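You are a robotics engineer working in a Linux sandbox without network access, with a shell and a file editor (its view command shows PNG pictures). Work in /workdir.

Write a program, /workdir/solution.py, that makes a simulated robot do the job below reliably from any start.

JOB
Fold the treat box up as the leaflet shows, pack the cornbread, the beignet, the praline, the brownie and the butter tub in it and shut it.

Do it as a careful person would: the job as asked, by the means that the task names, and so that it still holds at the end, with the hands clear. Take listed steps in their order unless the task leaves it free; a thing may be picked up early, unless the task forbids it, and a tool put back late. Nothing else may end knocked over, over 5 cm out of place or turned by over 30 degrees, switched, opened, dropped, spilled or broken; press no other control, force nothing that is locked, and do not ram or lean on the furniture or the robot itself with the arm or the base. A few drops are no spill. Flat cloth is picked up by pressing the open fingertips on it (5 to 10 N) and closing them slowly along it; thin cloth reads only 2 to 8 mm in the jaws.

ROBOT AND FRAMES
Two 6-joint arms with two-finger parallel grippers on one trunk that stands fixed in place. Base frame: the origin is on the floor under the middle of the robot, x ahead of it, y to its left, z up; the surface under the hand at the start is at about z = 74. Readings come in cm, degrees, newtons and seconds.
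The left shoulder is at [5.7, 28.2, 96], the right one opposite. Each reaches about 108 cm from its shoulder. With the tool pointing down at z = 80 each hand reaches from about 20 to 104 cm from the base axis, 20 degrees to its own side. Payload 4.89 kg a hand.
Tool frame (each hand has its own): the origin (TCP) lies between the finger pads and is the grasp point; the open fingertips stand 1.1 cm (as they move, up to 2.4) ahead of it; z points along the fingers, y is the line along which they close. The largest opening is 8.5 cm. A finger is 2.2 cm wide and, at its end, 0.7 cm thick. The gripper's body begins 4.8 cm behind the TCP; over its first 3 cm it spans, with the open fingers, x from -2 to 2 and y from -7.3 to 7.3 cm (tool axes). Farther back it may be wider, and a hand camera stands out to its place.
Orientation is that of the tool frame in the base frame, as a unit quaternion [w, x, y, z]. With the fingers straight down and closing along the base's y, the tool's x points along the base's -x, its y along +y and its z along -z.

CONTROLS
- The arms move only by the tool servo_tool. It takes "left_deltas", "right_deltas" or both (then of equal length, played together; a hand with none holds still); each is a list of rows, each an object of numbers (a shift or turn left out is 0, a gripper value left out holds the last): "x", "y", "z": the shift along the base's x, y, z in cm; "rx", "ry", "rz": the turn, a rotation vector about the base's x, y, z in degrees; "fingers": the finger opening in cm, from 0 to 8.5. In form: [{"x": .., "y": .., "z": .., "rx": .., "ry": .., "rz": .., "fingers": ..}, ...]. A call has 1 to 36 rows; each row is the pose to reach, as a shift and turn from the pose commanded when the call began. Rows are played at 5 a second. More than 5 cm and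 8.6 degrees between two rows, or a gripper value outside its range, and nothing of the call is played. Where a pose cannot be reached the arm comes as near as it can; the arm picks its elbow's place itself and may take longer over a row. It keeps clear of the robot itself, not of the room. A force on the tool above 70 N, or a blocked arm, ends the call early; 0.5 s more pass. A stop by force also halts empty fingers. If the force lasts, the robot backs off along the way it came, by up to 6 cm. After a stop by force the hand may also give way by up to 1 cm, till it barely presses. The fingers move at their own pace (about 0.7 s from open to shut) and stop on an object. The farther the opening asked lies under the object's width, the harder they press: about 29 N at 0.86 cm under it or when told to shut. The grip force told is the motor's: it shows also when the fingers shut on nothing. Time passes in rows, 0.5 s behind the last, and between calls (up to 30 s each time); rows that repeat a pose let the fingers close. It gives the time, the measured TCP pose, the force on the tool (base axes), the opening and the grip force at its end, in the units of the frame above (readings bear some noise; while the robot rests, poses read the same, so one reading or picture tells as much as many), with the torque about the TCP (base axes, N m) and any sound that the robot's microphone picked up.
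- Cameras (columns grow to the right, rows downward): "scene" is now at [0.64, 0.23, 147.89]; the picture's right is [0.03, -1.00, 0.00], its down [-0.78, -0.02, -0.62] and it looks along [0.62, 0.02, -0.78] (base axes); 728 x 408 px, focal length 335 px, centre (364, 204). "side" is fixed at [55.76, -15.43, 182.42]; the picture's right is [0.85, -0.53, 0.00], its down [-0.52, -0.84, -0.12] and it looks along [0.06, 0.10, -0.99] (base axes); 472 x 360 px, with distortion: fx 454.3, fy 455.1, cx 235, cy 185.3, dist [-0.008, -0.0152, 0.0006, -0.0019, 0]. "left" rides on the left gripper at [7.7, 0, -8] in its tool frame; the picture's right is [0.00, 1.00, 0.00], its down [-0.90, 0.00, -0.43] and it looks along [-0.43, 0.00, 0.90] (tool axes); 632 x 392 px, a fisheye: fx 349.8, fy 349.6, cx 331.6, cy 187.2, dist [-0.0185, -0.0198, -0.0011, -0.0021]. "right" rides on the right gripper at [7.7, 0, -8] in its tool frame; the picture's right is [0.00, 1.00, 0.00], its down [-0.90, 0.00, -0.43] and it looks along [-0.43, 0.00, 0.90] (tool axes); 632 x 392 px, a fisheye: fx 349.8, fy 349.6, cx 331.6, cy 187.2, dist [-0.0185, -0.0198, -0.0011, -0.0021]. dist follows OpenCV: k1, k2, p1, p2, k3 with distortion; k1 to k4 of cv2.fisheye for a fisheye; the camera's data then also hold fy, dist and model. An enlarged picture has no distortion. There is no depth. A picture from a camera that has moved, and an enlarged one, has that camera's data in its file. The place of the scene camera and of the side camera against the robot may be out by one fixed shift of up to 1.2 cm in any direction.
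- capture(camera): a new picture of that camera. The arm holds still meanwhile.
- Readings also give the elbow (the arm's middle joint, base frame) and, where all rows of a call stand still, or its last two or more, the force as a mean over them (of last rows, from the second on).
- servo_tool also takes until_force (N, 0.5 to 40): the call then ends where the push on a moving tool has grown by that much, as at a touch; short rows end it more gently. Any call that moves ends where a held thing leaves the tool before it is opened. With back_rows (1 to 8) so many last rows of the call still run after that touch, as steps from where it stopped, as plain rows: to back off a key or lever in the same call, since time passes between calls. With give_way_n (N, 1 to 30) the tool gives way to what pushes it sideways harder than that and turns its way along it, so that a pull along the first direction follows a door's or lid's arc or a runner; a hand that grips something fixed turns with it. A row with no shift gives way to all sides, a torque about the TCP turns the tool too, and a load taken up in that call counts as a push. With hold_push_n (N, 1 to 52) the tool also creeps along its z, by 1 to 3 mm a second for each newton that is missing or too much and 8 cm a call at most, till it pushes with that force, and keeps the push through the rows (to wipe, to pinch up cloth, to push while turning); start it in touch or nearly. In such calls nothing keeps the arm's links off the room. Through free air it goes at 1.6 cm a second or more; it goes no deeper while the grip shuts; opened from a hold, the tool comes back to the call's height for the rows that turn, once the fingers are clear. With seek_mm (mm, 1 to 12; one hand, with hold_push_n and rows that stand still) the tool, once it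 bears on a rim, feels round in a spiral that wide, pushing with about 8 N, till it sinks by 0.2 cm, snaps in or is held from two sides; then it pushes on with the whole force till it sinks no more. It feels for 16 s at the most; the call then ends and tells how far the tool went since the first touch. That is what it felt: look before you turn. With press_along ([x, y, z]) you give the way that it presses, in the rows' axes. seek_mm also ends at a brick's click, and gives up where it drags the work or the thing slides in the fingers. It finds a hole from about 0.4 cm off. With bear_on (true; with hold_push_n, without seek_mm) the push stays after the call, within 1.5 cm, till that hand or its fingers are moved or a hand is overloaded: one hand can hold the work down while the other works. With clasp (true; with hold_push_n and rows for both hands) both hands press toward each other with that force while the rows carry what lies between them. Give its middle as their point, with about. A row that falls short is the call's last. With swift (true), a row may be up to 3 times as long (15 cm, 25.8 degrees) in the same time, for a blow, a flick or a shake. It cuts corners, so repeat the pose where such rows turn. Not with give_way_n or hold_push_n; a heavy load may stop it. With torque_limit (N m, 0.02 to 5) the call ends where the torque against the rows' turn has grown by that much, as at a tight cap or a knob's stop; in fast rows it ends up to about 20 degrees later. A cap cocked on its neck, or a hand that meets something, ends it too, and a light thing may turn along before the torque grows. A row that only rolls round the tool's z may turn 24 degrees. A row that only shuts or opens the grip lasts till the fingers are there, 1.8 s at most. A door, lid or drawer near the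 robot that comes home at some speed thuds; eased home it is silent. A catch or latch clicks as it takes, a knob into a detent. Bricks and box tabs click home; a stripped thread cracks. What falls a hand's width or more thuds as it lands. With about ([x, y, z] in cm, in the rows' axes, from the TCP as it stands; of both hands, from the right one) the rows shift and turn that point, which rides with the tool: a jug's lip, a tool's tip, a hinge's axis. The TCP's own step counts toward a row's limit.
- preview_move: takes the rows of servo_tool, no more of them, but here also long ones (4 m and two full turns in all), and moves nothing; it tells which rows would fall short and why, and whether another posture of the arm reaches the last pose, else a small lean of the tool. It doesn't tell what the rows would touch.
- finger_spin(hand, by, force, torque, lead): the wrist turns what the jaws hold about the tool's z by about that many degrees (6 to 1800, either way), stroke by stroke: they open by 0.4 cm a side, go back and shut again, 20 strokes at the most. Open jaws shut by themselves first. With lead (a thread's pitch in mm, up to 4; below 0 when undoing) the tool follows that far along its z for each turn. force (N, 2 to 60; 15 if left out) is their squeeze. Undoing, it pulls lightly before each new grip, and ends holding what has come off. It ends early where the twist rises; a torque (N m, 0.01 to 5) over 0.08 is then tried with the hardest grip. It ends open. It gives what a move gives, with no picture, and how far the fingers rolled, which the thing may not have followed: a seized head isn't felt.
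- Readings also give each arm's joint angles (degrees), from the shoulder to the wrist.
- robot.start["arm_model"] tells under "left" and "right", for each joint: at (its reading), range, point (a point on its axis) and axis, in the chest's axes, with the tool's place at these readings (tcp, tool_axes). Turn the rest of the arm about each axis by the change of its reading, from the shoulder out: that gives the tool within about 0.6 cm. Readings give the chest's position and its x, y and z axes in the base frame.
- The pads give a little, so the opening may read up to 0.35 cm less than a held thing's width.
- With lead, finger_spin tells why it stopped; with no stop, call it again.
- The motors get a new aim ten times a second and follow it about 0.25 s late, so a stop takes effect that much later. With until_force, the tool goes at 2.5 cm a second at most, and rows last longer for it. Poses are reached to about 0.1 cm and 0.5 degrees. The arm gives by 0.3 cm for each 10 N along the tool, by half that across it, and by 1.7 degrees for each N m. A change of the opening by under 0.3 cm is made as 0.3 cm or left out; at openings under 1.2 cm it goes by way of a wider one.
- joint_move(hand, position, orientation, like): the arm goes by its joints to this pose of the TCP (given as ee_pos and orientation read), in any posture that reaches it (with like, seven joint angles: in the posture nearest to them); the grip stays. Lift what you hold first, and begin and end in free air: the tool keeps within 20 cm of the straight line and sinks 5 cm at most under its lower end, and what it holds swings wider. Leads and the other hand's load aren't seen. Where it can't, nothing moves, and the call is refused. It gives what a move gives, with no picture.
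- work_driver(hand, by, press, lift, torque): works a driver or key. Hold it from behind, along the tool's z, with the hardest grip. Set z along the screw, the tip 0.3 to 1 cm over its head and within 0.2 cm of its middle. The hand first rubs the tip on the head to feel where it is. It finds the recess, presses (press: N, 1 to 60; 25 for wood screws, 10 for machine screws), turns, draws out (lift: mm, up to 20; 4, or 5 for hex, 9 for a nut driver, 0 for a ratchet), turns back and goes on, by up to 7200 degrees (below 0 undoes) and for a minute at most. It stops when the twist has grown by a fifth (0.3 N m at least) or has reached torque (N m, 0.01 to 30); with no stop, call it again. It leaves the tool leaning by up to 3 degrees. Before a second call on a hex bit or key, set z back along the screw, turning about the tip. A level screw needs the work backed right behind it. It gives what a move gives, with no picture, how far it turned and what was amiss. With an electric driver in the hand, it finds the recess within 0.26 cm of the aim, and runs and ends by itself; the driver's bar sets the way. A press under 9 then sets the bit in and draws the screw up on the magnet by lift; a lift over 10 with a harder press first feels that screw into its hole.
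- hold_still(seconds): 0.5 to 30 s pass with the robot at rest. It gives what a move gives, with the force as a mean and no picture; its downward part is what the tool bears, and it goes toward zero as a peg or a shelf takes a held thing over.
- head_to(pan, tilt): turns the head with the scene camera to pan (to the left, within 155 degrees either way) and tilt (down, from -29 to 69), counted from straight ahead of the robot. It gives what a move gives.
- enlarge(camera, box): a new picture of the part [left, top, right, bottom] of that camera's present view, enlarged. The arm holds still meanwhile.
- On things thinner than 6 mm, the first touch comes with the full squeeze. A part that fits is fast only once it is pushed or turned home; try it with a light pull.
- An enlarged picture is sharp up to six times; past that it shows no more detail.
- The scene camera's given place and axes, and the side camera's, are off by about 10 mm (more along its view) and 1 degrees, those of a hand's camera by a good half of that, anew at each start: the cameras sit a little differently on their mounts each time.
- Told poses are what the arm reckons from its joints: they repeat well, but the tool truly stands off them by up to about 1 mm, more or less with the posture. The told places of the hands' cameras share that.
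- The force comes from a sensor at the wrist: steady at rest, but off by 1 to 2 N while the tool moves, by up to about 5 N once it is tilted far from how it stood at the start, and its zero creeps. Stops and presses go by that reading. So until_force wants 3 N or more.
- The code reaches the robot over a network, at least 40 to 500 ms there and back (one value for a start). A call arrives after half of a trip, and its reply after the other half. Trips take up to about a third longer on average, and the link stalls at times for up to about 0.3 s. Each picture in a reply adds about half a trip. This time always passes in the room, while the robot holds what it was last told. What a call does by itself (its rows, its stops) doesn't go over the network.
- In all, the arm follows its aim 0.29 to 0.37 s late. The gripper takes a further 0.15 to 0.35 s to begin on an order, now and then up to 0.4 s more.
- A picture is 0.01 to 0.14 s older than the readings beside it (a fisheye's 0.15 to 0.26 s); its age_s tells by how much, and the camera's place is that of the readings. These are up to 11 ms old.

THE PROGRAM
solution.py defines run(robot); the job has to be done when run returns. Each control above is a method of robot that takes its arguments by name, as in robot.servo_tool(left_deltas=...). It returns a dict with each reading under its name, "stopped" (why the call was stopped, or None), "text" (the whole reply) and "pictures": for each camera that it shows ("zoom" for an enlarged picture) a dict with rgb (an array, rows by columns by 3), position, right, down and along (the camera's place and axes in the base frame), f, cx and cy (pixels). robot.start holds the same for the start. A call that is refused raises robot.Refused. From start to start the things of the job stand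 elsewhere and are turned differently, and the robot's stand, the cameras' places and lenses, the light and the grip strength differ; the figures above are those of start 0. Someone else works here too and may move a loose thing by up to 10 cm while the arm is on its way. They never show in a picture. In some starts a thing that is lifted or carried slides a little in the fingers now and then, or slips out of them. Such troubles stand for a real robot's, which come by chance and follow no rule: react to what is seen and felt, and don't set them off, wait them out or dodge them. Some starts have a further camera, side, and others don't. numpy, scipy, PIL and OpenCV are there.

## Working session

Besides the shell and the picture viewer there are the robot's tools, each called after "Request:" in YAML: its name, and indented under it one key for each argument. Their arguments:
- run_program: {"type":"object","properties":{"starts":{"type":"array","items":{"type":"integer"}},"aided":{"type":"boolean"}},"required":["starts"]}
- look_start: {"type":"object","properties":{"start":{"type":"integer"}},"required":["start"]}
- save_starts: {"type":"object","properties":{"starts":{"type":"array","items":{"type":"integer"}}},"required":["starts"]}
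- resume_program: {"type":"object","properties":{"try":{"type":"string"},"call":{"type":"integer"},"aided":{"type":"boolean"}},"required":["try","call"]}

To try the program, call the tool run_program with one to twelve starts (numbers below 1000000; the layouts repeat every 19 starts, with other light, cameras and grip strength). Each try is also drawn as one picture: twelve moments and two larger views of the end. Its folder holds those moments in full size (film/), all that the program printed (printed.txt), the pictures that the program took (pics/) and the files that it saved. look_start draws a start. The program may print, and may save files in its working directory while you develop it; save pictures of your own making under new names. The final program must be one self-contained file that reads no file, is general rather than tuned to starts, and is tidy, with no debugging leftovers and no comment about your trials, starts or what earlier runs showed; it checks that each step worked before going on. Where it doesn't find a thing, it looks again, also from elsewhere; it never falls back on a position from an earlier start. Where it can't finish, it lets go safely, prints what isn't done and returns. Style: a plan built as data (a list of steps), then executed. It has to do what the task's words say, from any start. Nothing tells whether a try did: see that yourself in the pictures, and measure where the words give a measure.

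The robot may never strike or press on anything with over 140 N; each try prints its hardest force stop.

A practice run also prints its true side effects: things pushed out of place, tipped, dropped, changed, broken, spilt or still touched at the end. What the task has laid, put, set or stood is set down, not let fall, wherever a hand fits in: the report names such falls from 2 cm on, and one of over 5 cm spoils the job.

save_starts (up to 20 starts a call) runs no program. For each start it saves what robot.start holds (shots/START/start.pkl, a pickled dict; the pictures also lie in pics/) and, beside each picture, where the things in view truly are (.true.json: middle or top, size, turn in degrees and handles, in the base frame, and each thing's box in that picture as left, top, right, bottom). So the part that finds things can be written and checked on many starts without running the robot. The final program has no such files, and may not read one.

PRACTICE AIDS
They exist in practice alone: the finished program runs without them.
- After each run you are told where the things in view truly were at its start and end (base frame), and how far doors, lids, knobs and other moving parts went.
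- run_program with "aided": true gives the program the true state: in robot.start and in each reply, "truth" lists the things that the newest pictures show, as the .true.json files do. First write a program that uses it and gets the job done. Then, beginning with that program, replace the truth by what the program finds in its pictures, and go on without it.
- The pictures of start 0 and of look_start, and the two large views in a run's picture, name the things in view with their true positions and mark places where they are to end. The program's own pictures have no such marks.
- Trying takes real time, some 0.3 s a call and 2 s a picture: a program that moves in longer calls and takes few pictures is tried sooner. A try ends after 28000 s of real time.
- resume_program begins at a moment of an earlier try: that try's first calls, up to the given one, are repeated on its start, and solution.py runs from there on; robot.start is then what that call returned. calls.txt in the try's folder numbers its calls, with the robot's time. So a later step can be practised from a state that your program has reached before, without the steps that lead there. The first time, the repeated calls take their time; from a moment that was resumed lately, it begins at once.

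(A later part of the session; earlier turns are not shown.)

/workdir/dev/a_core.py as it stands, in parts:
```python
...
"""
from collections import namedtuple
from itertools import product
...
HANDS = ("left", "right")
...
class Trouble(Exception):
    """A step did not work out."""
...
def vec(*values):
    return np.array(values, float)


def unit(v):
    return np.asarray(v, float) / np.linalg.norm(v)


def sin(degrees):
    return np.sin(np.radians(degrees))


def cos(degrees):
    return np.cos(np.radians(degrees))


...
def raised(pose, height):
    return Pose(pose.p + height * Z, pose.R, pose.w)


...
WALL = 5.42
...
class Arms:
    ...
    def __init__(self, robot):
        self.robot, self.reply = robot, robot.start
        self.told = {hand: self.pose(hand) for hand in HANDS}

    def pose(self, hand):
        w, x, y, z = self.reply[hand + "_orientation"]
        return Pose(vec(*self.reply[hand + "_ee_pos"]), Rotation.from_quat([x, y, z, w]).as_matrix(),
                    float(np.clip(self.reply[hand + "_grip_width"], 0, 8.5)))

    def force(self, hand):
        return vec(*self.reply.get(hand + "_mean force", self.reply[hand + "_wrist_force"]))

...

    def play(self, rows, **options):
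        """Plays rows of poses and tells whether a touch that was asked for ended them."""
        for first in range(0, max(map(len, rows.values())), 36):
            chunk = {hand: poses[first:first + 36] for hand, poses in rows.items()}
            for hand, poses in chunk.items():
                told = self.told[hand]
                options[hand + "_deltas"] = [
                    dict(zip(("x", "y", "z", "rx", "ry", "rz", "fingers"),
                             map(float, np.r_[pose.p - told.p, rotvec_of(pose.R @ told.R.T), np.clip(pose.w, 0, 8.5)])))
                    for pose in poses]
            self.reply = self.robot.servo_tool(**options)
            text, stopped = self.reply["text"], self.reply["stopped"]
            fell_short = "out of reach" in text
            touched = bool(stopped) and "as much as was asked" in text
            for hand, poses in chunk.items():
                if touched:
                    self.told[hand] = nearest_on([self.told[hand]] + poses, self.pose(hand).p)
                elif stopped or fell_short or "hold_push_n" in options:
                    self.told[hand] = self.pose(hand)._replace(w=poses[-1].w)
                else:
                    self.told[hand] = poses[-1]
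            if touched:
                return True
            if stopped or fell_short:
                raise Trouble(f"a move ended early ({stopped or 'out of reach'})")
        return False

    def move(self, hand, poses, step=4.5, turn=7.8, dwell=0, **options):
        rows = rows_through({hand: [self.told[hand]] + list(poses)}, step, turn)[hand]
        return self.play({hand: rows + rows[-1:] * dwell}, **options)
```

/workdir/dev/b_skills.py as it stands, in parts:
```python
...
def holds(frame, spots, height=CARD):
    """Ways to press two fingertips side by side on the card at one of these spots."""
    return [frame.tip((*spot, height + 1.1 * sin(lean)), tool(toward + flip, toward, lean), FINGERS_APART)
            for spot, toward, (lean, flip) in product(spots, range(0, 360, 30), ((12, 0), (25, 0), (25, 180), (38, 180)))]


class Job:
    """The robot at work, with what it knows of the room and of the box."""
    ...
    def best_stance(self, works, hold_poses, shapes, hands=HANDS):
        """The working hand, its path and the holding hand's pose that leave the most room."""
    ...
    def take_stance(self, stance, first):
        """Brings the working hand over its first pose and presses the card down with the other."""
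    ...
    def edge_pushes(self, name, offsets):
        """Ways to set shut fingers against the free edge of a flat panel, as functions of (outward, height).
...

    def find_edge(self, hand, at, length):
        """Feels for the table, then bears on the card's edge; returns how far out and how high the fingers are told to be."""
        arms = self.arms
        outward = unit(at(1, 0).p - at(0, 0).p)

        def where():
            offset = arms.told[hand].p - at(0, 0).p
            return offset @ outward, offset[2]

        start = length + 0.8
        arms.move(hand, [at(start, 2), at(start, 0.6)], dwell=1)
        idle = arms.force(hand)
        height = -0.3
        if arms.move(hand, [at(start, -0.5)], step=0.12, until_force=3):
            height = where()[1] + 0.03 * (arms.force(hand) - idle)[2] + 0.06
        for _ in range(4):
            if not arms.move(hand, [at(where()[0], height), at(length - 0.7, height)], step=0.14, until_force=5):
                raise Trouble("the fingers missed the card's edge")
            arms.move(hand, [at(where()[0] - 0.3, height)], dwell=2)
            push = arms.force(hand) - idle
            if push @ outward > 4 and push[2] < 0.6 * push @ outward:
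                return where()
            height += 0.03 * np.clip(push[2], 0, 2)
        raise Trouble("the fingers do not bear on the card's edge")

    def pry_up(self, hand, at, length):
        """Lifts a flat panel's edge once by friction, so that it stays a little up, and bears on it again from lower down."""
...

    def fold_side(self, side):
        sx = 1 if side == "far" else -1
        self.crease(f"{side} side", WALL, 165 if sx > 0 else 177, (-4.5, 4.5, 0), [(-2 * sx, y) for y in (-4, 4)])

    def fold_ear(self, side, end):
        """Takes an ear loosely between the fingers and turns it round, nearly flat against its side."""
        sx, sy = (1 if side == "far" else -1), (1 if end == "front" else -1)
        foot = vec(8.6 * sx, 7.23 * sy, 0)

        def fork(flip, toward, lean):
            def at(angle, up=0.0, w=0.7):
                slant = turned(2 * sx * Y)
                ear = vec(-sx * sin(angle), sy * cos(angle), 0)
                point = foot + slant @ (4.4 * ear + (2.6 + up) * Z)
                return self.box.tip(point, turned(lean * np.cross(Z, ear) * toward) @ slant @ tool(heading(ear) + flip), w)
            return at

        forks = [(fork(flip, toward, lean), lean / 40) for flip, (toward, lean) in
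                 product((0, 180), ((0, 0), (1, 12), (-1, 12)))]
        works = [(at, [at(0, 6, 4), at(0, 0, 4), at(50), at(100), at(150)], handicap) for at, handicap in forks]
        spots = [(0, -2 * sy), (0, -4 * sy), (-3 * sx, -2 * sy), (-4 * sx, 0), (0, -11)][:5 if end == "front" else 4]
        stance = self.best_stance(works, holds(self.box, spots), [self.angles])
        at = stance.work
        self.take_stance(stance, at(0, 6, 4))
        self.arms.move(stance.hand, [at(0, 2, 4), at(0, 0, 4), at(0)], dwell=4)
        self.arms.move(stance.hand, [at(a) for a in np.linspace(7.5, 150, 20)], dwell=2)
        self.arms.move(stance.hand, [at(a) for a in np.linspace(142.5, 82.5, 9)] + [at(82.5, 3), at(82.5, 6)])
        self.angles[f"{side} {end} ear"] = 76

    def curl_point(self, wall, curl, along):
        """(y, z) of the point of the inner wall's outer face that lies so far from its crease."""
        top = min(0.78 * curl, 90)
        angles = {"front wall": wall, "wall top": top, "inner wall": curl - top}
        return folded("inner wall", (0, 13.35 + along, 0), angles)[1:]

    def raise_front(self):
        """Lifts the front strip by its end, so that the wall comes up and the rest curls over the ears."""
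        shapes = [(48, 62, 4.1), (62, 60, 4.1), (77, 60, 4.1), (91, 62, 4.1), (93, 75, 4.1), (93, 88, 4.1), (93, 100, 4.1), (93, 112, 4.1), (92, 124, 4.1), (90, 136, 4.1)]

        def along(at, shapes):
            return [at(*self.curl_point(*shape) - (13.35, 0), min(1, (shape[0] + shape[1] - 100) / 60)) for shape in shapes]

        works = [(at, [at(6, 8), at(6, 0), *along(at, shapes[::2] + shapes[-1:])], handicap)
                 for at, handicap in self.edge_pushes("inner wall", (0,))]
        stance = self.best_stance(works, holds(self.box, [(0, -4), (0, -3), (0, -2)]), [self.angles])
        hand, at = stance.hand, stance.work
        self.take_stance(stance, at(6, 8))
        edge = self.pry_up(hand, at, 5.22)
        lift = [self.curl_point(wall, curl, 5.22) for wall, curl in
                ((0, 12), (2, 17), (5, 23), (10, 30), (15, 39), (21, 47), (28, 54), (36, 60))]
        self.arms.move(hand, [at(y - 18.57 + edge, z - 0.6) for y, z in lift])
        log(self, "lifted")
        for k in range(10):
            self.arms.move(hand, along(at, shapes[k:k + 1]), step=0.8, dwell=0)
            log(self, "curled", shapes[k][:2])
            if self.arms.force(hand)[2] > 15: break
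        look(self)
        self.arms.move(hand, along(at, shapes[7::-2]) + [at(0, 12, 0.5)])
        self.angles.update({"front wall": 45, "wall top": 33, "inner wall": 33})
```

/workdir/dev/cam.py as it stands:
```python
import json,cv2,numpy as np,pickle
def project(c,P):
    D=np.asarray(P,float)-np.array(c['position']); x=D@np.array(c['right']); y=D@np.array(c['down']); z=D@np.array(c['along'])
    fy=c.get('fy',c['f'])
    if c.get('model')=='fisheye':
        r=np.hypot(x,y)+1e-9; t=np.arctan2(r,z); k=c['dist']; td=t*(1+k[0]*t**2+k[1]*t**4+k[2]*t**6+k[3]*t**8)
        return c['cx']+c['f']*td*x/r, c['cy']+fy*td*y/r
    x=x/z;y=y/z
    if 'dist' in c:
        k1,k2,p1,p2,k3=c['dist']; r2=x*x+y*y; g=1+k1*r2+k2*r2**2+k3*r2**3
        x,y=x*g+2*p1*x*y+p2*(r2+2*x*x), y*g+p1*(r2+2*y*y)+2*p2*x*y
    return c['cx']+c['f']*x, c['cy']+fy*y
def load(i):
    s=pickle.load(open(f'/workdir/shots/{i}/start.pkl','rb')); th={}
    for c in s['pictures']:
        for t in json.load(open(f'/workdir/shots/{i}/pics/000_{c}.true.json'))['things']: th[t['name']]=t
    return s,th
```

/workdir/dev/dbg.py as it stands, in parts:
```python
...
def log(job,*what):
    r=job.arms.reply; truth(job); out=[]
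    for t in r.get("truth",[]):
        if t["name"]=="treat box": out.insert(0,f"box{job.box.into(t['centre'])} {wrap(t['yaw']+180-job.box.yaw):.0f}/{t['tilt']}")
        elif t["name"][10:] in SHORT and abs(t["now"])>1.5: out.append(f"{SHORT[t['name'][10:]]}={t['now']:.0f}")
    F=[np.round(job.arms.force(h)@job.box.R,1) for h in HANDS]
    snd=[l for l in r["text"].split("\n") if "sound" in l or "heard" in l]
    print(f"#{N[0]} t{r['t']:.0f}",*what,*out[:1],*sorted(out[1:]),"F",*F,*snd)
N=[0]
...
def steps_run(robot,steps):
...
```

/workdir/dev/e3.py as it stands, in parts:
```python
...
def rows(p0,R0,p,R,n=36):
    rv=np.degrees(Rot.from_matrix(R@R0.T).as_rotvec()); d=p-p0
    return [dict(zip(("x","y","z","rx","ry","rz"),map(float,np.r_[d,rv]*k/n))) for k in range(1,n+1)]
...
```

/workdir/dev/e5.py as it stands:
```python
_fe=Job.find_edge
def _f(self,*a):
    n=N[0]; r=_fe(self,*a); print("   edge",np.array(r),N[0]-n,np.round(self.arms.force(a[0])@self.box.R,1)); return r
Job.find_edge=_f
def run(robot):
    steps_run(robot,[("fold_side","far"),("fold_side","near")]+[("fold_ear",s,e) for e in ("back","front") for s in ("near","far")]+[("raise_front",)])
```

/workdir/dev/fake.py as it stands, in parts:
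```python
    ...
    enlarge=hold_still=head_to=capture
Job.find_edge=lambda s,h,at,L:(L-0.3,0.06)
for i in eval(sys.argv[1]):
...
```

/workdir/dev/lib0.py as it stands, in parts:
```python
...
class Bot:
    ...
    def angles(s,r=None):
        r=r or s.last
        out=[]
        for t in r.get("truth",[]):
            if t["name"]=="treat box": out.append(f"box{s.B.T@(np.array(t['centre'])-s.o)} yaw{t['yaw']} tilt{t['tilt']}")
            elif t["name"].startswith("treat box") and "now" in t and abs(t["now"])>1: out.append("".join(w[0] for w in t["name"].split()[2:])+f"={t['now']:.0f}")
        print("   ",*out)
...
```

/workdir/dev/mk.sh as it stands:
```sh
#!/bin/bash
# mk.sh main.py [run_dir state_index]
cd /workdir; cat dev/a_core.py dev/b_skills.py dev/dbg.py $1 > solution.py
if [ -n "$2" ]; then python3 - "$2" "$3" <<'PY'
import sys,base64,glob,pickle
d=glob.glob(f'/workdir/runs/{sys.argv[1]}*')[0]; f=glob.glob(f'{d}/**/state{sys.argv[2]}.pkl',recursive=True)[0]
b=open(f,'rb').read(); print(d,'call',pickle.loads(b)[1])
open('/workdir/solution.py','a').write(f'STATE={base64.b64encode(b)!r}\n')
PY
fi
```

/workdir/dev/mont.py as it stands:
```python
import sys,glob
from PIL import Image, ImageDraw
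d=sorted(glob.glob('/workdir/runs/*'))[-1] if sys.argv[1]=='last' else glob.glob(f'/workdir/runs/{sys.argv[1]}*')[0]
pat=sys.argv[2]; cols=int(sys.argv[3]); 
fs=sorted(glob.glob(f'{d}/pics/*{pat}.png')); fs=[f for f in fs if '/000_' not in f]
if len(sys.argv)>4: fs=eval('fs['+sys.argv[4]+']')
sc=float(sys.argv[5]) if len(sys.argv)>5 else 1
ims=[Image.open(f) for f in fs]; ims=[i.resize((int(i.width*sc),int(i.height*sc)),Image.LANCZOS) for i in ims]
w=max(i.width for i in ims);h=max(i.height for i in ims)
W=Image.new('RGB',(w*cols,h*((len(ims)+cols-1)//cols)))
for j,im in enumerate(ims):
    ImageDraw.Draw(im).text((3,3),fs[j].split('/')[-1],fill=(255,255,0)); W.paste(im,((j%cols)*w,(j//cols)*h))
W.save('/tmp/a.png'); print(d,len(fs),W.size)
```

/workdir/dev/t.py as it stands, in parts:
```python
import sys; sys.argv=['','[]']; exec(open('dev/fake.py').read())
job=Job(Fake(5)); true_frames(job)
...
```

```bash
cd /workdir; ls runs/002*/pics runs/003*/pics | head -60; cat runs/024*/printed.txt; cat runs/024*/calls.txt | head -40; python3 -c "
import json
for t in json.load(open('/workdir/shots/5/pics/000_scene.true.json'))['things']: print(t)
"
```

```text
runs/002_start0/pics:
000_left.json
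000_left.png
000_right.json
000_right.png
000_scene.json
000_scene.png
000_side.json
000_side.png
001_zoom.json
001_zoom.png
002_zoom.json
002_zoom.png
003_zoom.json
003_zoom.png
004_zoom.json
004_zoom.png
005_zoom.json
005_zoom.png
006_zoom.json
006_zoom.png
007_zoom.json
007_zoom.png
008_zoom.json
008_zoom.png
009_zoom.json
009_zoom.png
010_zoom.json
010_zoom.png

runs/003_start9/pics:
000_left.json
000_left.png
000_right.json
000_right.png
000_scene.json
000_scene.png
000_side.json
000_side.png
001_zoom.json
001_zoom.png
002_zoom.json
002_zoom.png
003_zoom.json
003_zoom.png
004_zoom.json
004_zoom.png
== 0 fold_side ['far'] at call 0
  stance 1.2 right cam-180 lean13@-180 hold[-2.  4.] cam60 lean25@60
   edge [5.07 0.09] 4 [ 6.8 -1.6 -0. ]
#9 t21 pried box[-0.1 -0.   0.1] -1/0 fs=14 F [-6.4  2.5 17.3] [ 7.1 -0.7  1.5]
#10 t24 far side box[-0.1 -0.   0.1] -1/0 fbe=-6 ffe=-6 fs=142 F [-6.1  2.5 16.9] [ 4.3 -0.   2.4]
#11 t26 152 box[-0.1 -0.   0.1] -1/0 fbe=-18 ffe=-18 fs=146 F [-6.  2. 17.] [5.1 0.2 4.7]
#12 t27 158 box[-0.1 -0.   0.1] -1/0 fbe=-29 ffe=-29 fs=151 F [-5.8  2.2 17. ] [2.9 0.  7.4]
#13 t29 164 box[-0.1 -0.   0.1] -1/0 fbe=-53 ffe=-53 fs=157 F [-5.4  2.1 17.1] [ 2.3 -0.   7.6]
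#14 t30 done box[-0.1 -0.   0.1] -1/0 fbe=-25 ffe=-25 fs=87 F [-6.   2.4 18.2] [-0.1 -0.6 -0.5]
== 1 fold_side ['near'] at call 14
  stance 2.0 left cam-0 lean13@0 hold[ 2. -4.] cam60 lean38@-120
   edge [5.06 0.05] 4 [-6.5  0.3  3.1]
#24 t52 pried box[ 0.2  -0.09  0.1 ] 0/0 fbe=-25 fs=86 F [-3.9  0.7  1.1] [-2.   0.2 17.6]
#25 t56 near side box[ 0.3  -0.08  0.1 ] 0/0 fbe=-25 fs=86 ns=7 F [-0.4  0.1  0.9] [ 0.3 -0.6 17.5]
#26 t57 152 box[ 0.3  -0.08  0.1 ] 0/0 fbe=-25 fs=86 ns=7 F [ 0.3 -0.2  0.6] [ 0.4 -0.6 17.2]
#27 t59 158 box[ 0.3  -0.08  0.1 ] 0/0 fbe=-25 fs=86 ns=7 F [-0.2 -0.7  0.1] [ 0.2 -0.5 17.5]
#28 t60 164 box[ 0.3  -0.08  0.1 ] 0/0 fbe=-25 fs=86 ns=7 F [-0.2  0.4  1. ] [ 0.2 -0.6 17.5]
#29 t62 170 box[ 0.3  -0.08  0.1 ] 0/0 fbe=-25 fs=86 ns=7 F [-0.3  0.4  0.2] [ 0.2 -0.6 17.7]
#30 t63 176 box[ 0.3  -0.08  0.1 ] 0/0 fbe=-25 fs=86 ns=7 F [-0.3  0.3  0.4] [ 0.  -0.6 17.7]
#31 t64 done box[ 0.3  -0.08  0.1 ] 0/0 fbe=-25 fs=86 ns=7 F [-0.4  0.4 -0.3] [ 1.  -0.7 16.9]
== 2 fold_ear ['near', 'back'] at call 31
  stance 2.0 right cam90 lean2@180 hold[0. 2.] cam60 lean25@60
#39 t86 done box[0.  0.  0.1] 0/0 ffe=-25 fs=86 ns=7 F [-5.2  2.2 18.9] [ 0.1 -0.4  0.2]
== 3 fold_ear ['far', 'back'] at call 39
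  stance 2.0 right cam-90 lean2@-0 hold[-3.  2.] cam150 lean25@150
#40 t87 TROUBLE a move ended early (stopped in row 3 (left hand): the held thing left the tool; the commanded pose is now the measured one) box[-0.1  -0.01  0.1 ] 0/0 ffe=-25 fs=86 ns=7 F [-1.4 -0.1 -0.3] [ 0.3 -0.4  0.2]
1 5.1 s servo_tool
2 6.6 s servo_tool
3 8.1 s servo_tool
4 9.6 s servo_tool
5 11.0 s servo_tool
6 13.3 s servo_tool
7 15.8 s servo_tool
8 17.1 s servo_tool
9 20.7 s servo_tool
10 24.3 s servo_tool
11 25.8 s servo_tool
12 27.2 s servo_tool
13 28.6 s servo_tool
14 29.9 s servo_tool
15 31.4 s servo_tool
16 36.6 s servo_tool
17 38.1 s servo_tool
18 39.6 s servo_tool
19 41.0 s servo_tool
20 42.5 s servo_tool
21 44.8 s servo_tool
22 47.4 s servo_tool
23 48.7 s servo_tool
24 52.3 s servo_tool
25 56.0 s servo_tool
26 57.4 s servo_tool
27 58.8 s servo_tool
28 60.3 s servo_tool
29 61.7 s servo_tool
30 63.1 s servo_tool
31 64.4 s servo_tool
32 66.0 s servo_tool
33 70.1 s servo_tool
34 71.5 s servo_tool
35 73.1 s servo_tool
36 75.1 s servo_tool
37 77.1 s servo_tool
38 82.2 s servo_tool
39 85.8 s servo_tool
40 87.2 s servo_tool
{'name': 'treat box', 'centre': [68.9, -23.1, 74.1], 'size': [17.2, 14.9, 0.2], 'yaw': 178.0, 'tilt': 0, 'foot_top_z': [74.0, 74.2], 'box': [424, 164, 481, 210]}
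{'name': 'cornbread', 'centre': [57.0, 21.4, 75.9], 'size': [4.6, 4.6, 2.3], 'yaw': -86.0, 'tilt': 0, 'foot_top_z': [74.8, 77.1], 'box': [284, 201, 303, 219]}
{'name': 'treat box inside', 'top': [68.9, -23.2, 74.2], 'size': [14.6, 11.6], 'yaw': 178.0}
{'name': 'beignet', 'centre': [57.0, 5.4, 76.0], 'size': [4.7, 4.5, 2.4], 'yaw': -87.0, 'tilt': 0, 'foot_top_z': [74.8, 77.2], 'box': [343, 203, 361, 220]}
{'name': 'praline', 'centre': [65.2, 17.3, 75.7], 'size': [4.3, 4.1, 1.8], 'yaw': -70.0, 'tilt': 0, 'foot_top_z': [74.8, 76.6], 'box': [304, 182, 320, 195]}
{'name': 'brownie', 'centre': [57.0, 13.4, 75.8], 'size': [4.2, 4.2, 2.1], 'yaw': -96.0, 'tilt': 0, 'foot_top_z': [74.8, 76.9], 'box': [313, 202, 332, 220]}
{'name': 'butter tub', 'centre': [65.2, 9.3, 75.9], 'size': [4.5, 4.5, 2.3], 'yaw': -90.0, 'tilt': 0, 'foot_top_z': [74.8, 77.1], 'box': [332, 180, 348, 196]}
{'name': 'treat box right side', 'centre': [57.6, -22.6, 74.1], 'moves': 'turns', 'axis': [0.04, 1.0, 0.0], 'pivot': [60.3, -22.8, 74.1], 'now': -0.0, 'shut_open': [90.0, 0.0], 'box': [427, 207, 483, 226]}
{'name': 'treat box right front ear', 'centre': [58.0, -12.5, 74.1], 'handles': [[58.5, -10.3, 74.1]], 'moves': 'turns', 'axis': [1.0, -0.04, 0.0], 'pivot': [57.8, -15.4, 74.1], 'now': -0.0, 'shut_open': [90.0, 0.0], 'box': [406, 206, 428, 222]}
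{'name': 'treat box right back ear', 'centre': [57.2, -32.7, 74.1], 'handles': [[57.5, -35.0, 74.1]], 'moves': 'turns', 'axis': [-1.0, 0.04, 0.0], 'pivot': [57.2, -29.9, 74.1], 'now': 0.0, 'shut_open': [90.0, 0.0], 'box': [480, 210, 504, 226]}
{'name': 'treat box front wall', 'centre': [69.3, -12.9, 74.1], 'moves': 'turns', 'axis': [1.0, -0.04, 0.0], 'pivot': [69.2, -15.6, 74.1], 'now': -0.0, 'shut_open': [90.0, 0.0], 'box': [406, 163, 427, 207]}
{'name': 'box leaflet', 'centre': [81.9, 20.5, 87.3], 'size': [42.0, 19.3, 26.5], 'yaw': -90.0, 'tilt': 0, 'foot_top_z': [74.0, 100.5], 'box': [223, 66, 377, 176]}
{'name': 'treat box wall top', 'centre': [69.4, -10.0, 74.1], 'moves': 'turns', 'axis': [1.0, -0.04, 0.0], 'pivot': [69.4, -10.2, 74.1], 'now': -0.0, 'shut_open': [90.0, 0.0], 'box': [405, 164, 407, 206]}
{'name': 'treat box inner wall', 'centre': [69.5, -7.1, 74.1], 'handles': [[69.6, -5.2, 74.1]], 'moves': 'turns', 'axis': [1.0, -0.04, 0.0], 'pivot': [69.4, -9.8, 74.1], 'now': -0.0, 'shut_open': [90.0, 0.0], 'box': [386, 164, 406, 205]}
{'name': 'treat box back wall', 'centre': [68.5, -33.3, 74.1], 'moves': 'turns', 'axis': [-1.0, 0.04, 0.0], 'pivot': [68.6, -30.5, 74.1], 'now': -0.0, 'shut_open': [90.0, 0.0], 'box': [472, 166, 500, 211]}
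{'name': 'teal cutting board', 'centre': [61.0, 13.4, 74.4], 'size': [24.0, 17.0, 0.8], 'yaw': -90.0, 'tilt': 0, 'foot_top_z': [74.0, 74.8], 'box': [278, 180, 368, 229]}
```

```bash
cd /workdir; python3 dev/mont.py 002 zoom 3 "0:9" 0.7
```

```text
/workdir/runs/002_start0 9 (1527, 1326)
```

View /tmp/a.png

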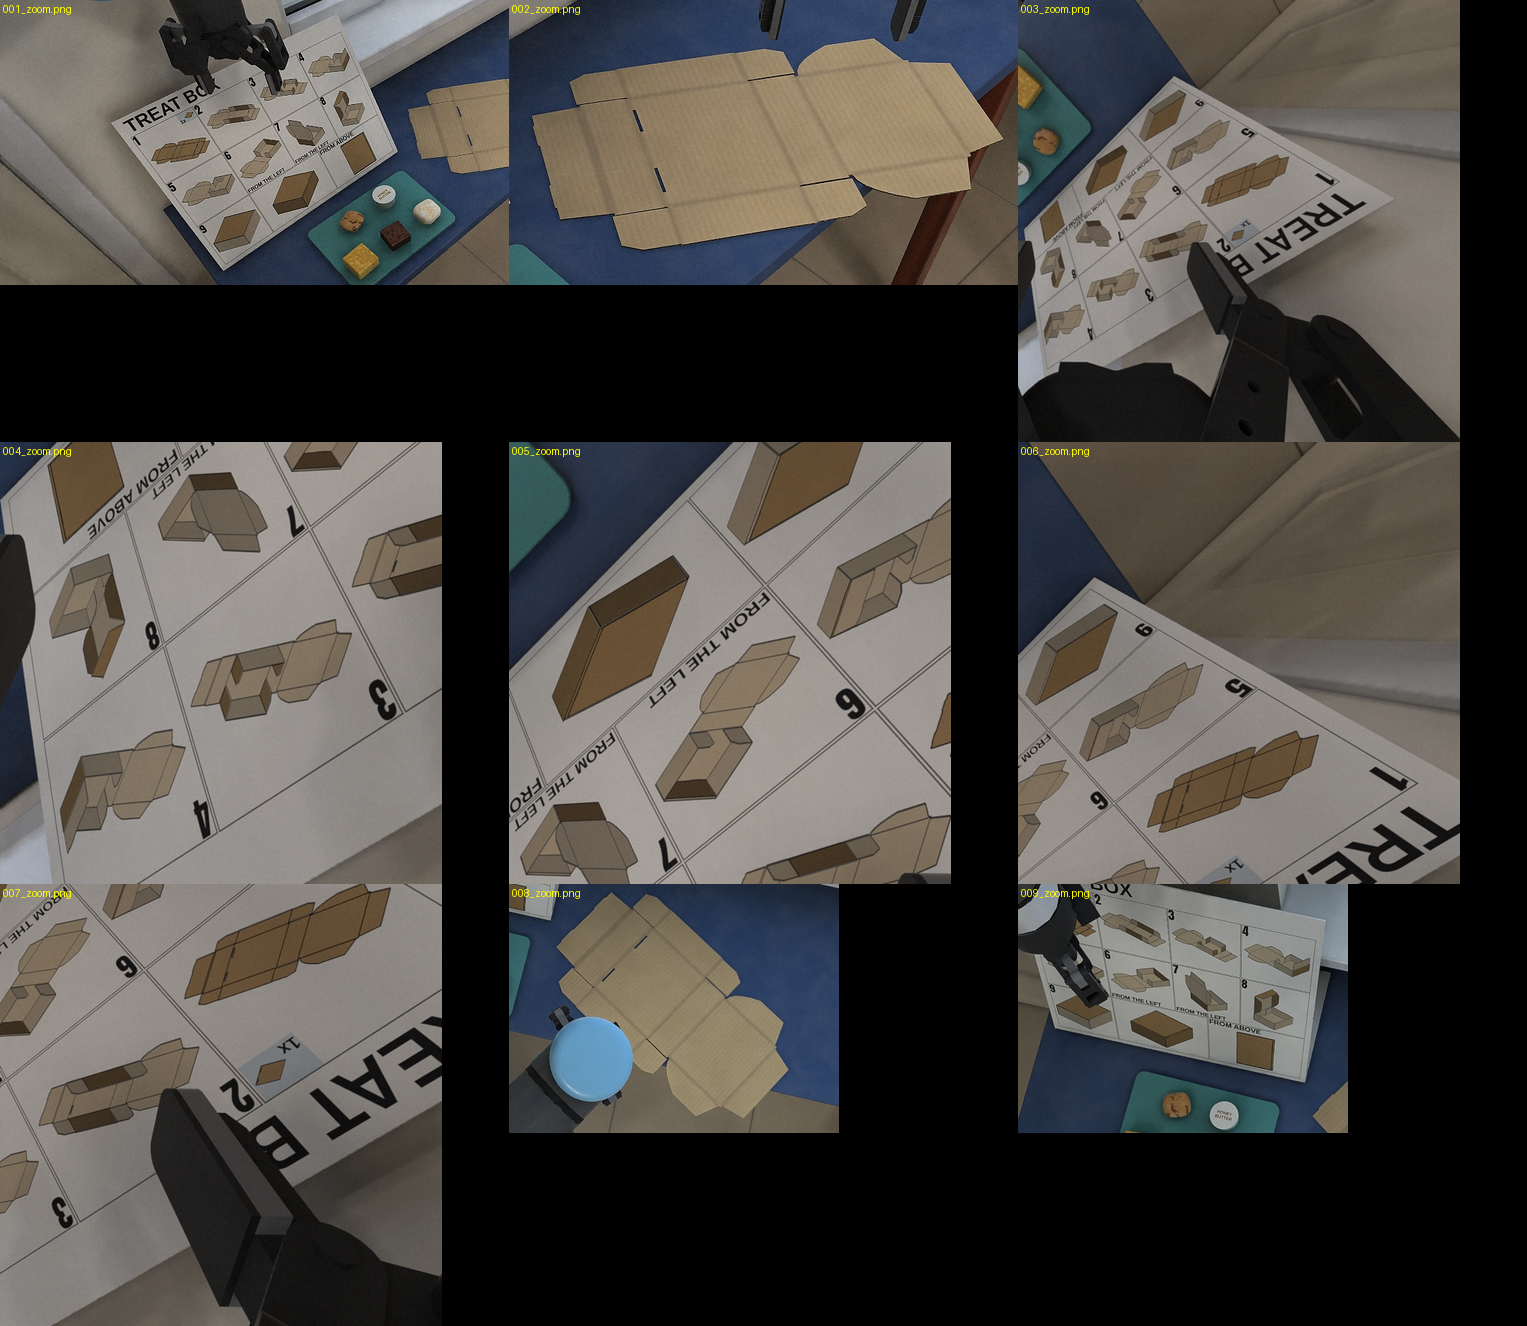

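```bash
cd /workdir; python3 - <<'E'
import re
s=open('dev/b_skills.py').read()
a=s.index('    def find_edge(self'); b=s.index('    def fold_side(self')
new='''    def feel_table(self, hand, at, length):
        """Lowers the fingers outside a panel's edge; returns the height at which they just clear the table."""
        arms = self.arms
        arms.move(hand, [at(length + 0.8, 2), at(length + 0.8, 0.6)], dwell=1)
        idle = arms.force(hand)
        if not arms.move(hand, [at(length + 0.8, -0.5)], step=0.12, until_force=3):
            return -0.3, idle
        return (arms.told[hand].p - at(0, 0).p)[2] + 0.03 * (arms.force(hand) - idle)[2] + 0.06, idle

    def bear_on_edge(self, hand, at, length, height, idle):
        """Bears on a panel's edge with about 7 N; returns how far out and how high the fingers are told to be."""
        arms = self.arms
        outward = unit(at(1, 0).p - at(0, 0).p)

        def where():
            return (arms.told[hand].p - at(0, 0).p) @ outward

        for _ in range(4):
            if not arms.move(hand, [at(where(), height), at(length - 1.0, height)], step=0.14, until_force=5):
                raise Trouble("the fingers missed the card's edge")
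            arms.move(hand, [at(where() - 0.3, height)], dwell=2)
            push = arms.force(hand) - idle
            if push @ outward > 4 and push[2] < 0.6 * push @ outward:
                return where(), height
            height += 0.03 * np.clip(push[2], 0, 2)
        raise Trouble("the fingers do not bear on the card's edge")

    def lift_by_edge(self, hand, at, length, path):
        """Lifts a flat panel by friction on its edge: first a little, so that it stays ajar, then along the path.

        The path holds (outward, height) of the edge, counted from where it lay.
        """
        arms = self.arms
        height, idle = self.feel_table(hand, at, length)
        edge, height = self.bear_on_edge(hand, at, length, height, idle)
        pry = [at(edge - length * (1 - cos(a)), height + length * sin(a)) for a in (2, 5, 10, 16, 23, 30, 30)]
        arms.move(hand, pry)
        for _ in range(4):
            arms.move(hand, [at(length + 0.6, 2.2), at(length + 0.6, 0.9), at(length + 0.6, height + 0.15)], dwell=1)
            edge, _ = self.bear_on_edge(hand, at, length, height + 0.15, idle)
            arms.move(hand, [at(edge + outward, up - 0.4) for outward, up in path], dwell=2)
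            log(self, "lifted")
            if np.linalg.norm(arms.force(hand) - idle) > 1.3:
                return idle
            arms.move(hand, [at(length + 0.8, path[-1][1])])
        raise Trouble("the card's edge slips off the fingers")

    def crease(self, name, length, final, offsets, spots):
        """Lifts a flat panel and pushes it over well past upright, since it springs back."""
        radius = 0.76 * length

        def over(at, angles):
            return [at(radius * cos(a) + 0.09 * sin(a), 0.1 + radius * sin(a) - 0.09 * cos(a), min(1, (a - 55) / 70))
                    for a in angles]

        works = [(at, [at(length + 0.8, 8), at(length + 0.8, 0), *over(at, (90, final))], handicap)
                 for at, handicap in self.edge_pushes(name, offsets)]
        shapes = [{**self.angles, name: a} for a in (100, 125, final)]
        stance = self.best_stance(works, holds(self.box, spots), shapes)
        hand, at = stance.hand, stance.work
        self.take_stance(stance, at(length + 0.8, 8))
        idle = self.lift_by_edge(hand, at, length, [(length * (cos(a) - 1), length * sin(a))
                                                    for a in (10, 16, 23, 31, 39, 47, 55)])
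        self.arms.move(hand, over(at, [*np.linspace(72, 145, 7), *np.linspace(150, final, 5)]), dwell=2)
        log(self, name)
        if (self.arms.force(hand) - idle)[2] < 2:
            raise Trouble(f"the {name} did not come along")
        self.arms.move(hand, over(at, np.linspace(final, 95, 3)[1:]) + [at(0.5, length + 2.5, 0.6)])
        self.angles[name] = 85

'''
s=s[:a]+new+s[b:]
s=s.replace('''self.crease(f"{side} side", WALL, 165 if sx > 0 else 177, (-4.5, 4.5, 0), [(-2 * sx, y) for y in (-4, 4)])''','''self.crease(f"{side} side", WALL, 165, (-4.5, 4.5, 0), [(-2 * sx, y) for y in (-4, 4)])
        self.angles.update({f"{side} front ear": -22, f"{side} back ear": -22})''')
s=s.replace("[at(0, 6, 4), at(0, 0, 4), at(50), at(100), at(150)]","[at(-15, 6, 5), at(-15, 0, 5), at(50), at(100), at(150)]")
s=s.replace("self.take_stance(stance, at(0, 6, 4))","self.take_stance(stance, at(-15, 6, 5))")
s=s.replace("[at(0, 2, 4), at(0, 0, 4), at(0)], dwell=4)","[at(-15, 2, 5), at(-15, 0, 5), at(-15)], dwell=4)")
s=s.replace("np.linspace(7.5, 150, 20)], dwell=2)","np.linspace(-7.5, 150, 22)], dwell=2)")
a=s.index('        edge = self.pry_up(hand, at, 5.22)'); b=s.index('        for k in range(10):')
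s=s[:a]+'''        self.lift_by_edge(hand, at, 5.22, [self.curl_point(wall, curl, 5.22) - (18.57, 0.2) for wall, curl in
                                           ((0, 12), (2, 17), (5, 23), (10, 30), (15, 39), (21, 47), (28, 54), (36, 60))])
'''+s[b:]
open('dev/b_skills.py','w').write(s)
c=open('dev/a_core.py').read()
c=c.replace('''            if touched:
                return True
            if stopped or fell_short:''','''            if touched:
                return True
            if stopped and "left the tool" in stopped and not self.carrying:
                row = int(re.search(r"row (\\d+)", stopped).group(1))
                return self.play({hand: poses[min(first + row, len(poses)) - 1:] for hand, poses in rows.items()}, **asked)
            if stopped or fell_short:''')
c=c.replace('''        for first in range(0, max(map(len, rows.values())), 36):
''','''        for first in range(0, max(map(len, rows.values())), 36):
            options = dict(asked)
''').replace("def play(self, rows, **options):","def play(self, rows, **asked):")
c=c.replace("self.told = {hand: self.pose(hand) for hand in HANDS}\n","self.told = {hand: self.pose(hand) for hand in HANDS}\n        self.carrying = False\n")
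c=c.replace("from collections import namedtuple","import re\nfrom collections import namedtuple")
open('dev/a_core.py','w').write(c)
d=open('dev/dbg.py').read()
d=d[:d.index('_fe=Job.find_edge')]+'''_fe=Job.bear_on_edge
def _f(self,*a):
    n=N[0]; r=_fe(self,*a); print("   edge",np.array(r),N[0]-n,np.round(self.arms.force(a[0])@self.box.R,1)); return r
Job.bear_on_edge=_f
'''
open('dev/dbg.py','w').write(d)
f=open('dev/fake.py').read()
f=f.replace("Job.find_edge=lambda s,h,at,L:(L-0.3,0.06)","Job.bear_on_edge=lambda s,h,at,L,*a:(L-0.3,0.06)\nArms.force=lambda s,h:np.random.default_rng(0).normal(size=3)*0+vec(0,0,10*N[0])")
open('dev/fake.py','w').write(f)
E
dev/mk.sh dev/e5.py; python3 dev/fake.py "[5]" | grep -v "^#"; grep -n "stopped" runs/024*/printed.txt
```

```text
26:#40 t87 TROUBLE a move ended early (stopped in row 3 (left hand): the held thing left the tool; the commanded pose is now the measured one) box[-0.1  -0.01  0.1 ] 0/0 ffe=-25 fs=86 ns=7 F [-1.4 -0.1 -0.3] [ 0.3 -0.4  0.2]Traceback (most recent call last):
  File "<stdin>", line 104, in <module>
ValueError: substring not found
Traceback (most recent call last):
  File "/workdir/dev/fake.py", line 5, in <module>
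    exec(open('/workdir/solution.py').read())
    ~~~~^^^^^^^^^^^^^^^^^^^^^^^^^^^^^^^^^^^^^
  File "<string>", line 697, in <module>
AttributeError: type object 'Job' has no attribute 'find_edge'
```

```bash
cd /workdir; cat dev/e5.py; cat > dev/e5.py <<'E'
_fe=Job.bear_on_edge
def _f(self,*a):
    n=N[0]; r=_fe(self,*a); print("   edge",np.array(r),N[0]-n,np.round(self.arms.force(a[0])@self.box.R,1)); return r
Job.bear_on_edge=_f
def run(robot):
    steps_run(robot,[("fold_side","far"),("fold_side","near")]+[("fold_ear",s,e) for e in ("back","front") for s in ("near","far")]+[("raise_front",)])
E
sed -i 's/^Job.find_edge=.*/Job.bear_on_edge=lambda s,h,at,L,*a:(L-0.3,0.06)\nArms.force=lambda s,h:vec(0,0,0.0+3*N[0])/' dev/fake.py
dev/mk.sh dev/e5.py; python3 dev/fake.py "[5]" | grep -v "^#"
```

```text
_fe=Job.find_edge
def _f(self,*a):
    n=N[0]; r=_fe(self,*a); print("   edge",np.array(r),N[0]-n,np.round(self.arms.force(a[0])@self.box.R,1)); return r
Job.find_edge=_f
def run(robot):
    steps_run(robot,[("fold_side","far"),("fold_side","near")]+[("fold_ear",s,e) for e in ("back","front") for s in ("near","far")]+[("raise_front",)])
== 0 fold_side ['far'] at call 0
  stance 1.2 right cam-180 lean13@-180 hold[-2.  4.] cam60 lean25@60
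== 1 fold_side ['near'] at call 11
  stance 2.0 left cam-0 lean13@0 hold[ 2. -4.] cam60 lean38@-120
== 2 fold_ear ['near', 'back'] at call 23
  stance 2.0 right cam75 lean2@180 hold[0. 2.] cam60 lean25@60
== 3 fold_ear ['far', 'back'] at call 31
  stance 2.0 right cam-75 lean2@0 hold[-3.  2.] cam150 lean25@150
== 4 fold_ear ['near', 'front'] at call 39
  stance 2.0 left cam-75 lean2@180 hold[ 0. -2.] cam-60 lean25@-60
== 5 fold_ear ['far', 'front'] at call 47
  stance 2.0 right cam75 lean12@-95 hold[-0. -2.] cam180 lean25@180
== 6 raise_front [] at call 55
  stance 2.0 left cam90 lean13@-90 hold[-0. -4.] cam-150 lean25@-150
cpu 6.5
```

Request:
run_program:
  starts: [5]
  aided: true

```text
start 5: the program ran to its end; ended at 20 s after 11 calls; force stops 0; side effects: treat box is still touched; treat box left side is still touched; picture: runs/025_start5/film.png
truly, at the start (base frame, cm): treat box middle [68.9, -23.1, 74.1], turned 178.0 degrees; cornbread middle [57.0, 21.4, 75.9], turned -86.0 degrees; treat box inside top [68.9, -23.2, 74.2], turned 178.0 degrees; beignet middle [57.0, 5.4, 76.0], turned -87.0 degrees; praline middle [65.2, 17.3, 75.7], turned -70.0 degrees; brownie middle [57.0, 13.4, 75.8], turned -96.0 degrees; butter tub middle [65.2, 9.3, 75.9], turned -90.0 degrees; treat box right side middle [57.6, -22.6, 74.1], turned to -0.0 degrees (shut 90.0, open 0.0); treat box right front ear middle [58.0, -12.5, 74.1], turned to -0.0 degrees (shut 90.0, open 0.0); treat box right back ear middle [57.2, -32.7, 74.1], turned to 0.0 degrees (shut 90.0, open 0.0); treat box front wall middle [69.3, -12.9, 74.1], turned to -0.0 degrees (shut 90.0, open 0.0); box leaflet middle [81.9, 20.5, 87.3], turned -90.0 degrees; treat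 box wall top middle [69.4, -10.0, 74.1], turned to -0.0 degrees (shut 90.0, open 0.0); treat box inner wall middle [69.5, -7.1, 74.1], turned to -0.0 degrees (shut 90.0, open 0.0); treat box back wall middle [68.5, -33.3, 74.1], turned to -0.0 degrees (shut 90.0, open 0.0); teal cutting board middle [61.0, 13.4, 74.4], turned -90.0 degrees
truly, at the end (base frame, cm): treat box middle [68.9, -23.1, 74.1], turned 178.0 degrees; cornbread middle [57.0, 21.4, 75.9], turned -86.0 degrees; treat box inside top [68.9, -23.2, 74.2], turned 178.0 degrees; beignet middle [57.0, 5.4, 76.0], turned -87.0 degrees; praline middle [65.2, 17.3, 75.7], turned -70.0 degrees; brownie middle [57.0, 13.4, 75.8], turned -96.0 degrees; butter tub middle [65.2, 9.3, 75.9], turned -90.0 degrees; treat box left side middle [80.2, -23.6, 74.1], turned to -0.0 degrees (shut 90.0, open 0.0); treat box front wall middle [69.3, -12.9, 74.1], turned to 0.0 degrees (shut 90.0, open 0.0); treat box left back ear middle [79.7, -33.7, 74.1], turned to 0.0 degrees (shut 90.0, open 0.0); treat box wall top middle [69.4, -10.0, 74.1], turned to -0.0 degrees (shut 90.0, open 0.0); treat box right side middle [57.6, -22.6, 74.1], turned to 0.0 degrees (shut 90.0, open 0.0); treat box right front ear middle [58.0, -12.5, 74.1], turned to 0.0 degrees (shut 90.0, open 0.0); treat box inner wall middle [69.5, -7.1, 74.1], turned to -0.0 degrees (shut 90.0, open 0.0); treat box left front ear middle [80.6, -13.4, 74.1], turned to 0.0 degrees (shut 90.0, open 0.0); treat box back wall middle [68.5, -33.3, 74.1], turned to 0.0 degrees (shut 90.0, open 0.0)
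truly, parts that move: treat box right side turns from 90 (shut) to 0 (open) degrees: -0 at the start, -0 to -0 on the way, 0 at the end; treat box right front ear turns from 90 (shut) to 0 (open) degrees: -0 at the start, -0 to -0 on the way, 0 at the end; treat box right back ear turns from 90 (shut) to 0 (open) degrees: 0 at the start, 0 to 0 on the way, 0 at the end; treat box front wall turns from 90 (shut) to 0 (open) degrees: -0 at the start, -0 to -0 on the way, 0 at the end; treat box wall top turns from 90 (shut) to 0 (open) degrees: -0 at the start, -0 to -0 on the way, -0 at the end; treat box inner wall turns from 90 (shut) to 0 (open) degrees: -0 at the start, -0 to -0 on the way, -0 at the end; treat box back wall turns from 90 (shut) to 0 (open) degrees: -0 at the start, -0 to -0 on the way, 0 at the end; treat box left side turns from 90 (shut) to 0 (open) degrees: -0 at the start, -0 to -0 on the way, -0 at the end
== 0 fold_side ['far'] at call 0
  stance 1.2 right cam-180 lean13@-180 hold[-2.  4.] cam60 lean25@60
#9 t20 TROUBLE the fingers missed the card's edge box[0.  0.  0.1] 0/0 F [-4.9  1.9 18.5] [ 1.9 -0.3  3.4]
```

```bash
cd /workdir; python3 - <<'E'
s=open('dev/b_skills.py').read()
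a=s.index('    def feel_table(self'); b=s.index('    def crease(self')
new='''    def feel_table(self, hand, at, length):
        """Lowers the fingers outside a panel's edge; returns the height at which they just graze the table."""
        arms = self.arms
        arms.move(hand, [at(length + 0.7, 2), at(length + 0.7, 0.6)], dwell=2)
        idle = arms.force(hand)
        if not arms.move(hand, [at(length + 0.7, -0.5)], step=0.12, until_force=3):
            return -0.3, idle
        return (arms.told[hand].p - at(0, 0).p)[2] + 0.03 * ((arms.force(hand) - idle)[2] - 0.8), idle

    def bear_on_edge(self, hand, at, length, height, idle):
        """Creeps up to a panel's edge till the fingers bear on it with about 7 N; returns how far out they are then."""
        outward = unit(at(1, 0).p - at(0, 0).p)
        edge = length
        self.arms.move(hand, [at(length + 0.6, height), at(edge, height)], step=0.3, dwell=2)
        while edge > length - 1.2:
            push = self.arms.force(hand) - idle
            print("      ", round(edge,2), round(height,2), push@self.box.R)
            if push @ outward > 6:
                return edge
            edge -= np.clip((7.5 - push @ outward) * 0.045, 0.08, 0.3)
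            self.arms.move(hand, [at(edge, height)], dwell=2)
        return None

    def lift_by_edge(self, hand, at, length, path):
        """Lifts a flat panel by friction on its edge: first a little, so that it stays ajar, then along the path.

        The path holds (outward, height) of the edge, counted from where it lay.
        """
        arms = self.arms
        for _ in range(4):
            height, idle = self.feel_table(hand, at, length)
            edge = self.bear_on_edge(hand, at, length, height, idle)
            if edge is not None:
                pry = [at(edge - length * (1 - cos(a)), height + length * sin(a)) for a in (2, 5, 10, 16, 23, 30, 30)]
                arms.move(hand, pry + [at(length + 0.6, 2.2), at(length + 0.6, 0.9), at(length + 0.6, height + 0.2)])
                edge = self.bear_on_edge(hand, at, length, height + 0.2, idle)
            if edge is not None:
                arms.move(hand, [at(edge + outward, up - 0.4) for outward, up in path], dwell=2)
                log(self, "lifted")
                if np.linalg.norm(arms.force(hand) - idle) > 1.3:
                    return idle
            arms.move(hand, [raised(arms.told[hand], 1), at(length + 0.7, 4)])
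        raise Trouble("the card's edge slips off the fingers")

'''
s=s[:a]+new+s[b:]
open('dev/b_skills.py','w').write(s)
E
cat > dev/e5.py <<'E'
def run(robot):
    steps_run(robot,[("fold_side","far"),("fold_side","near")]+[("fold_ear",s,e) for e in ("back","front") for s in ("near","far")]+[("raise_front",)])
E
sed -i 's/^Job.bear_on_edge=.*/Job.bear_on_edge=lambda s,h,at,L,*a:L-0.3/' dev/fake.py
dev/mk.sh dev/e5.py; python3 dev/fake.py "[5]" | grep -v "^#" | tail -1
```

```text
cpu 6.5
```

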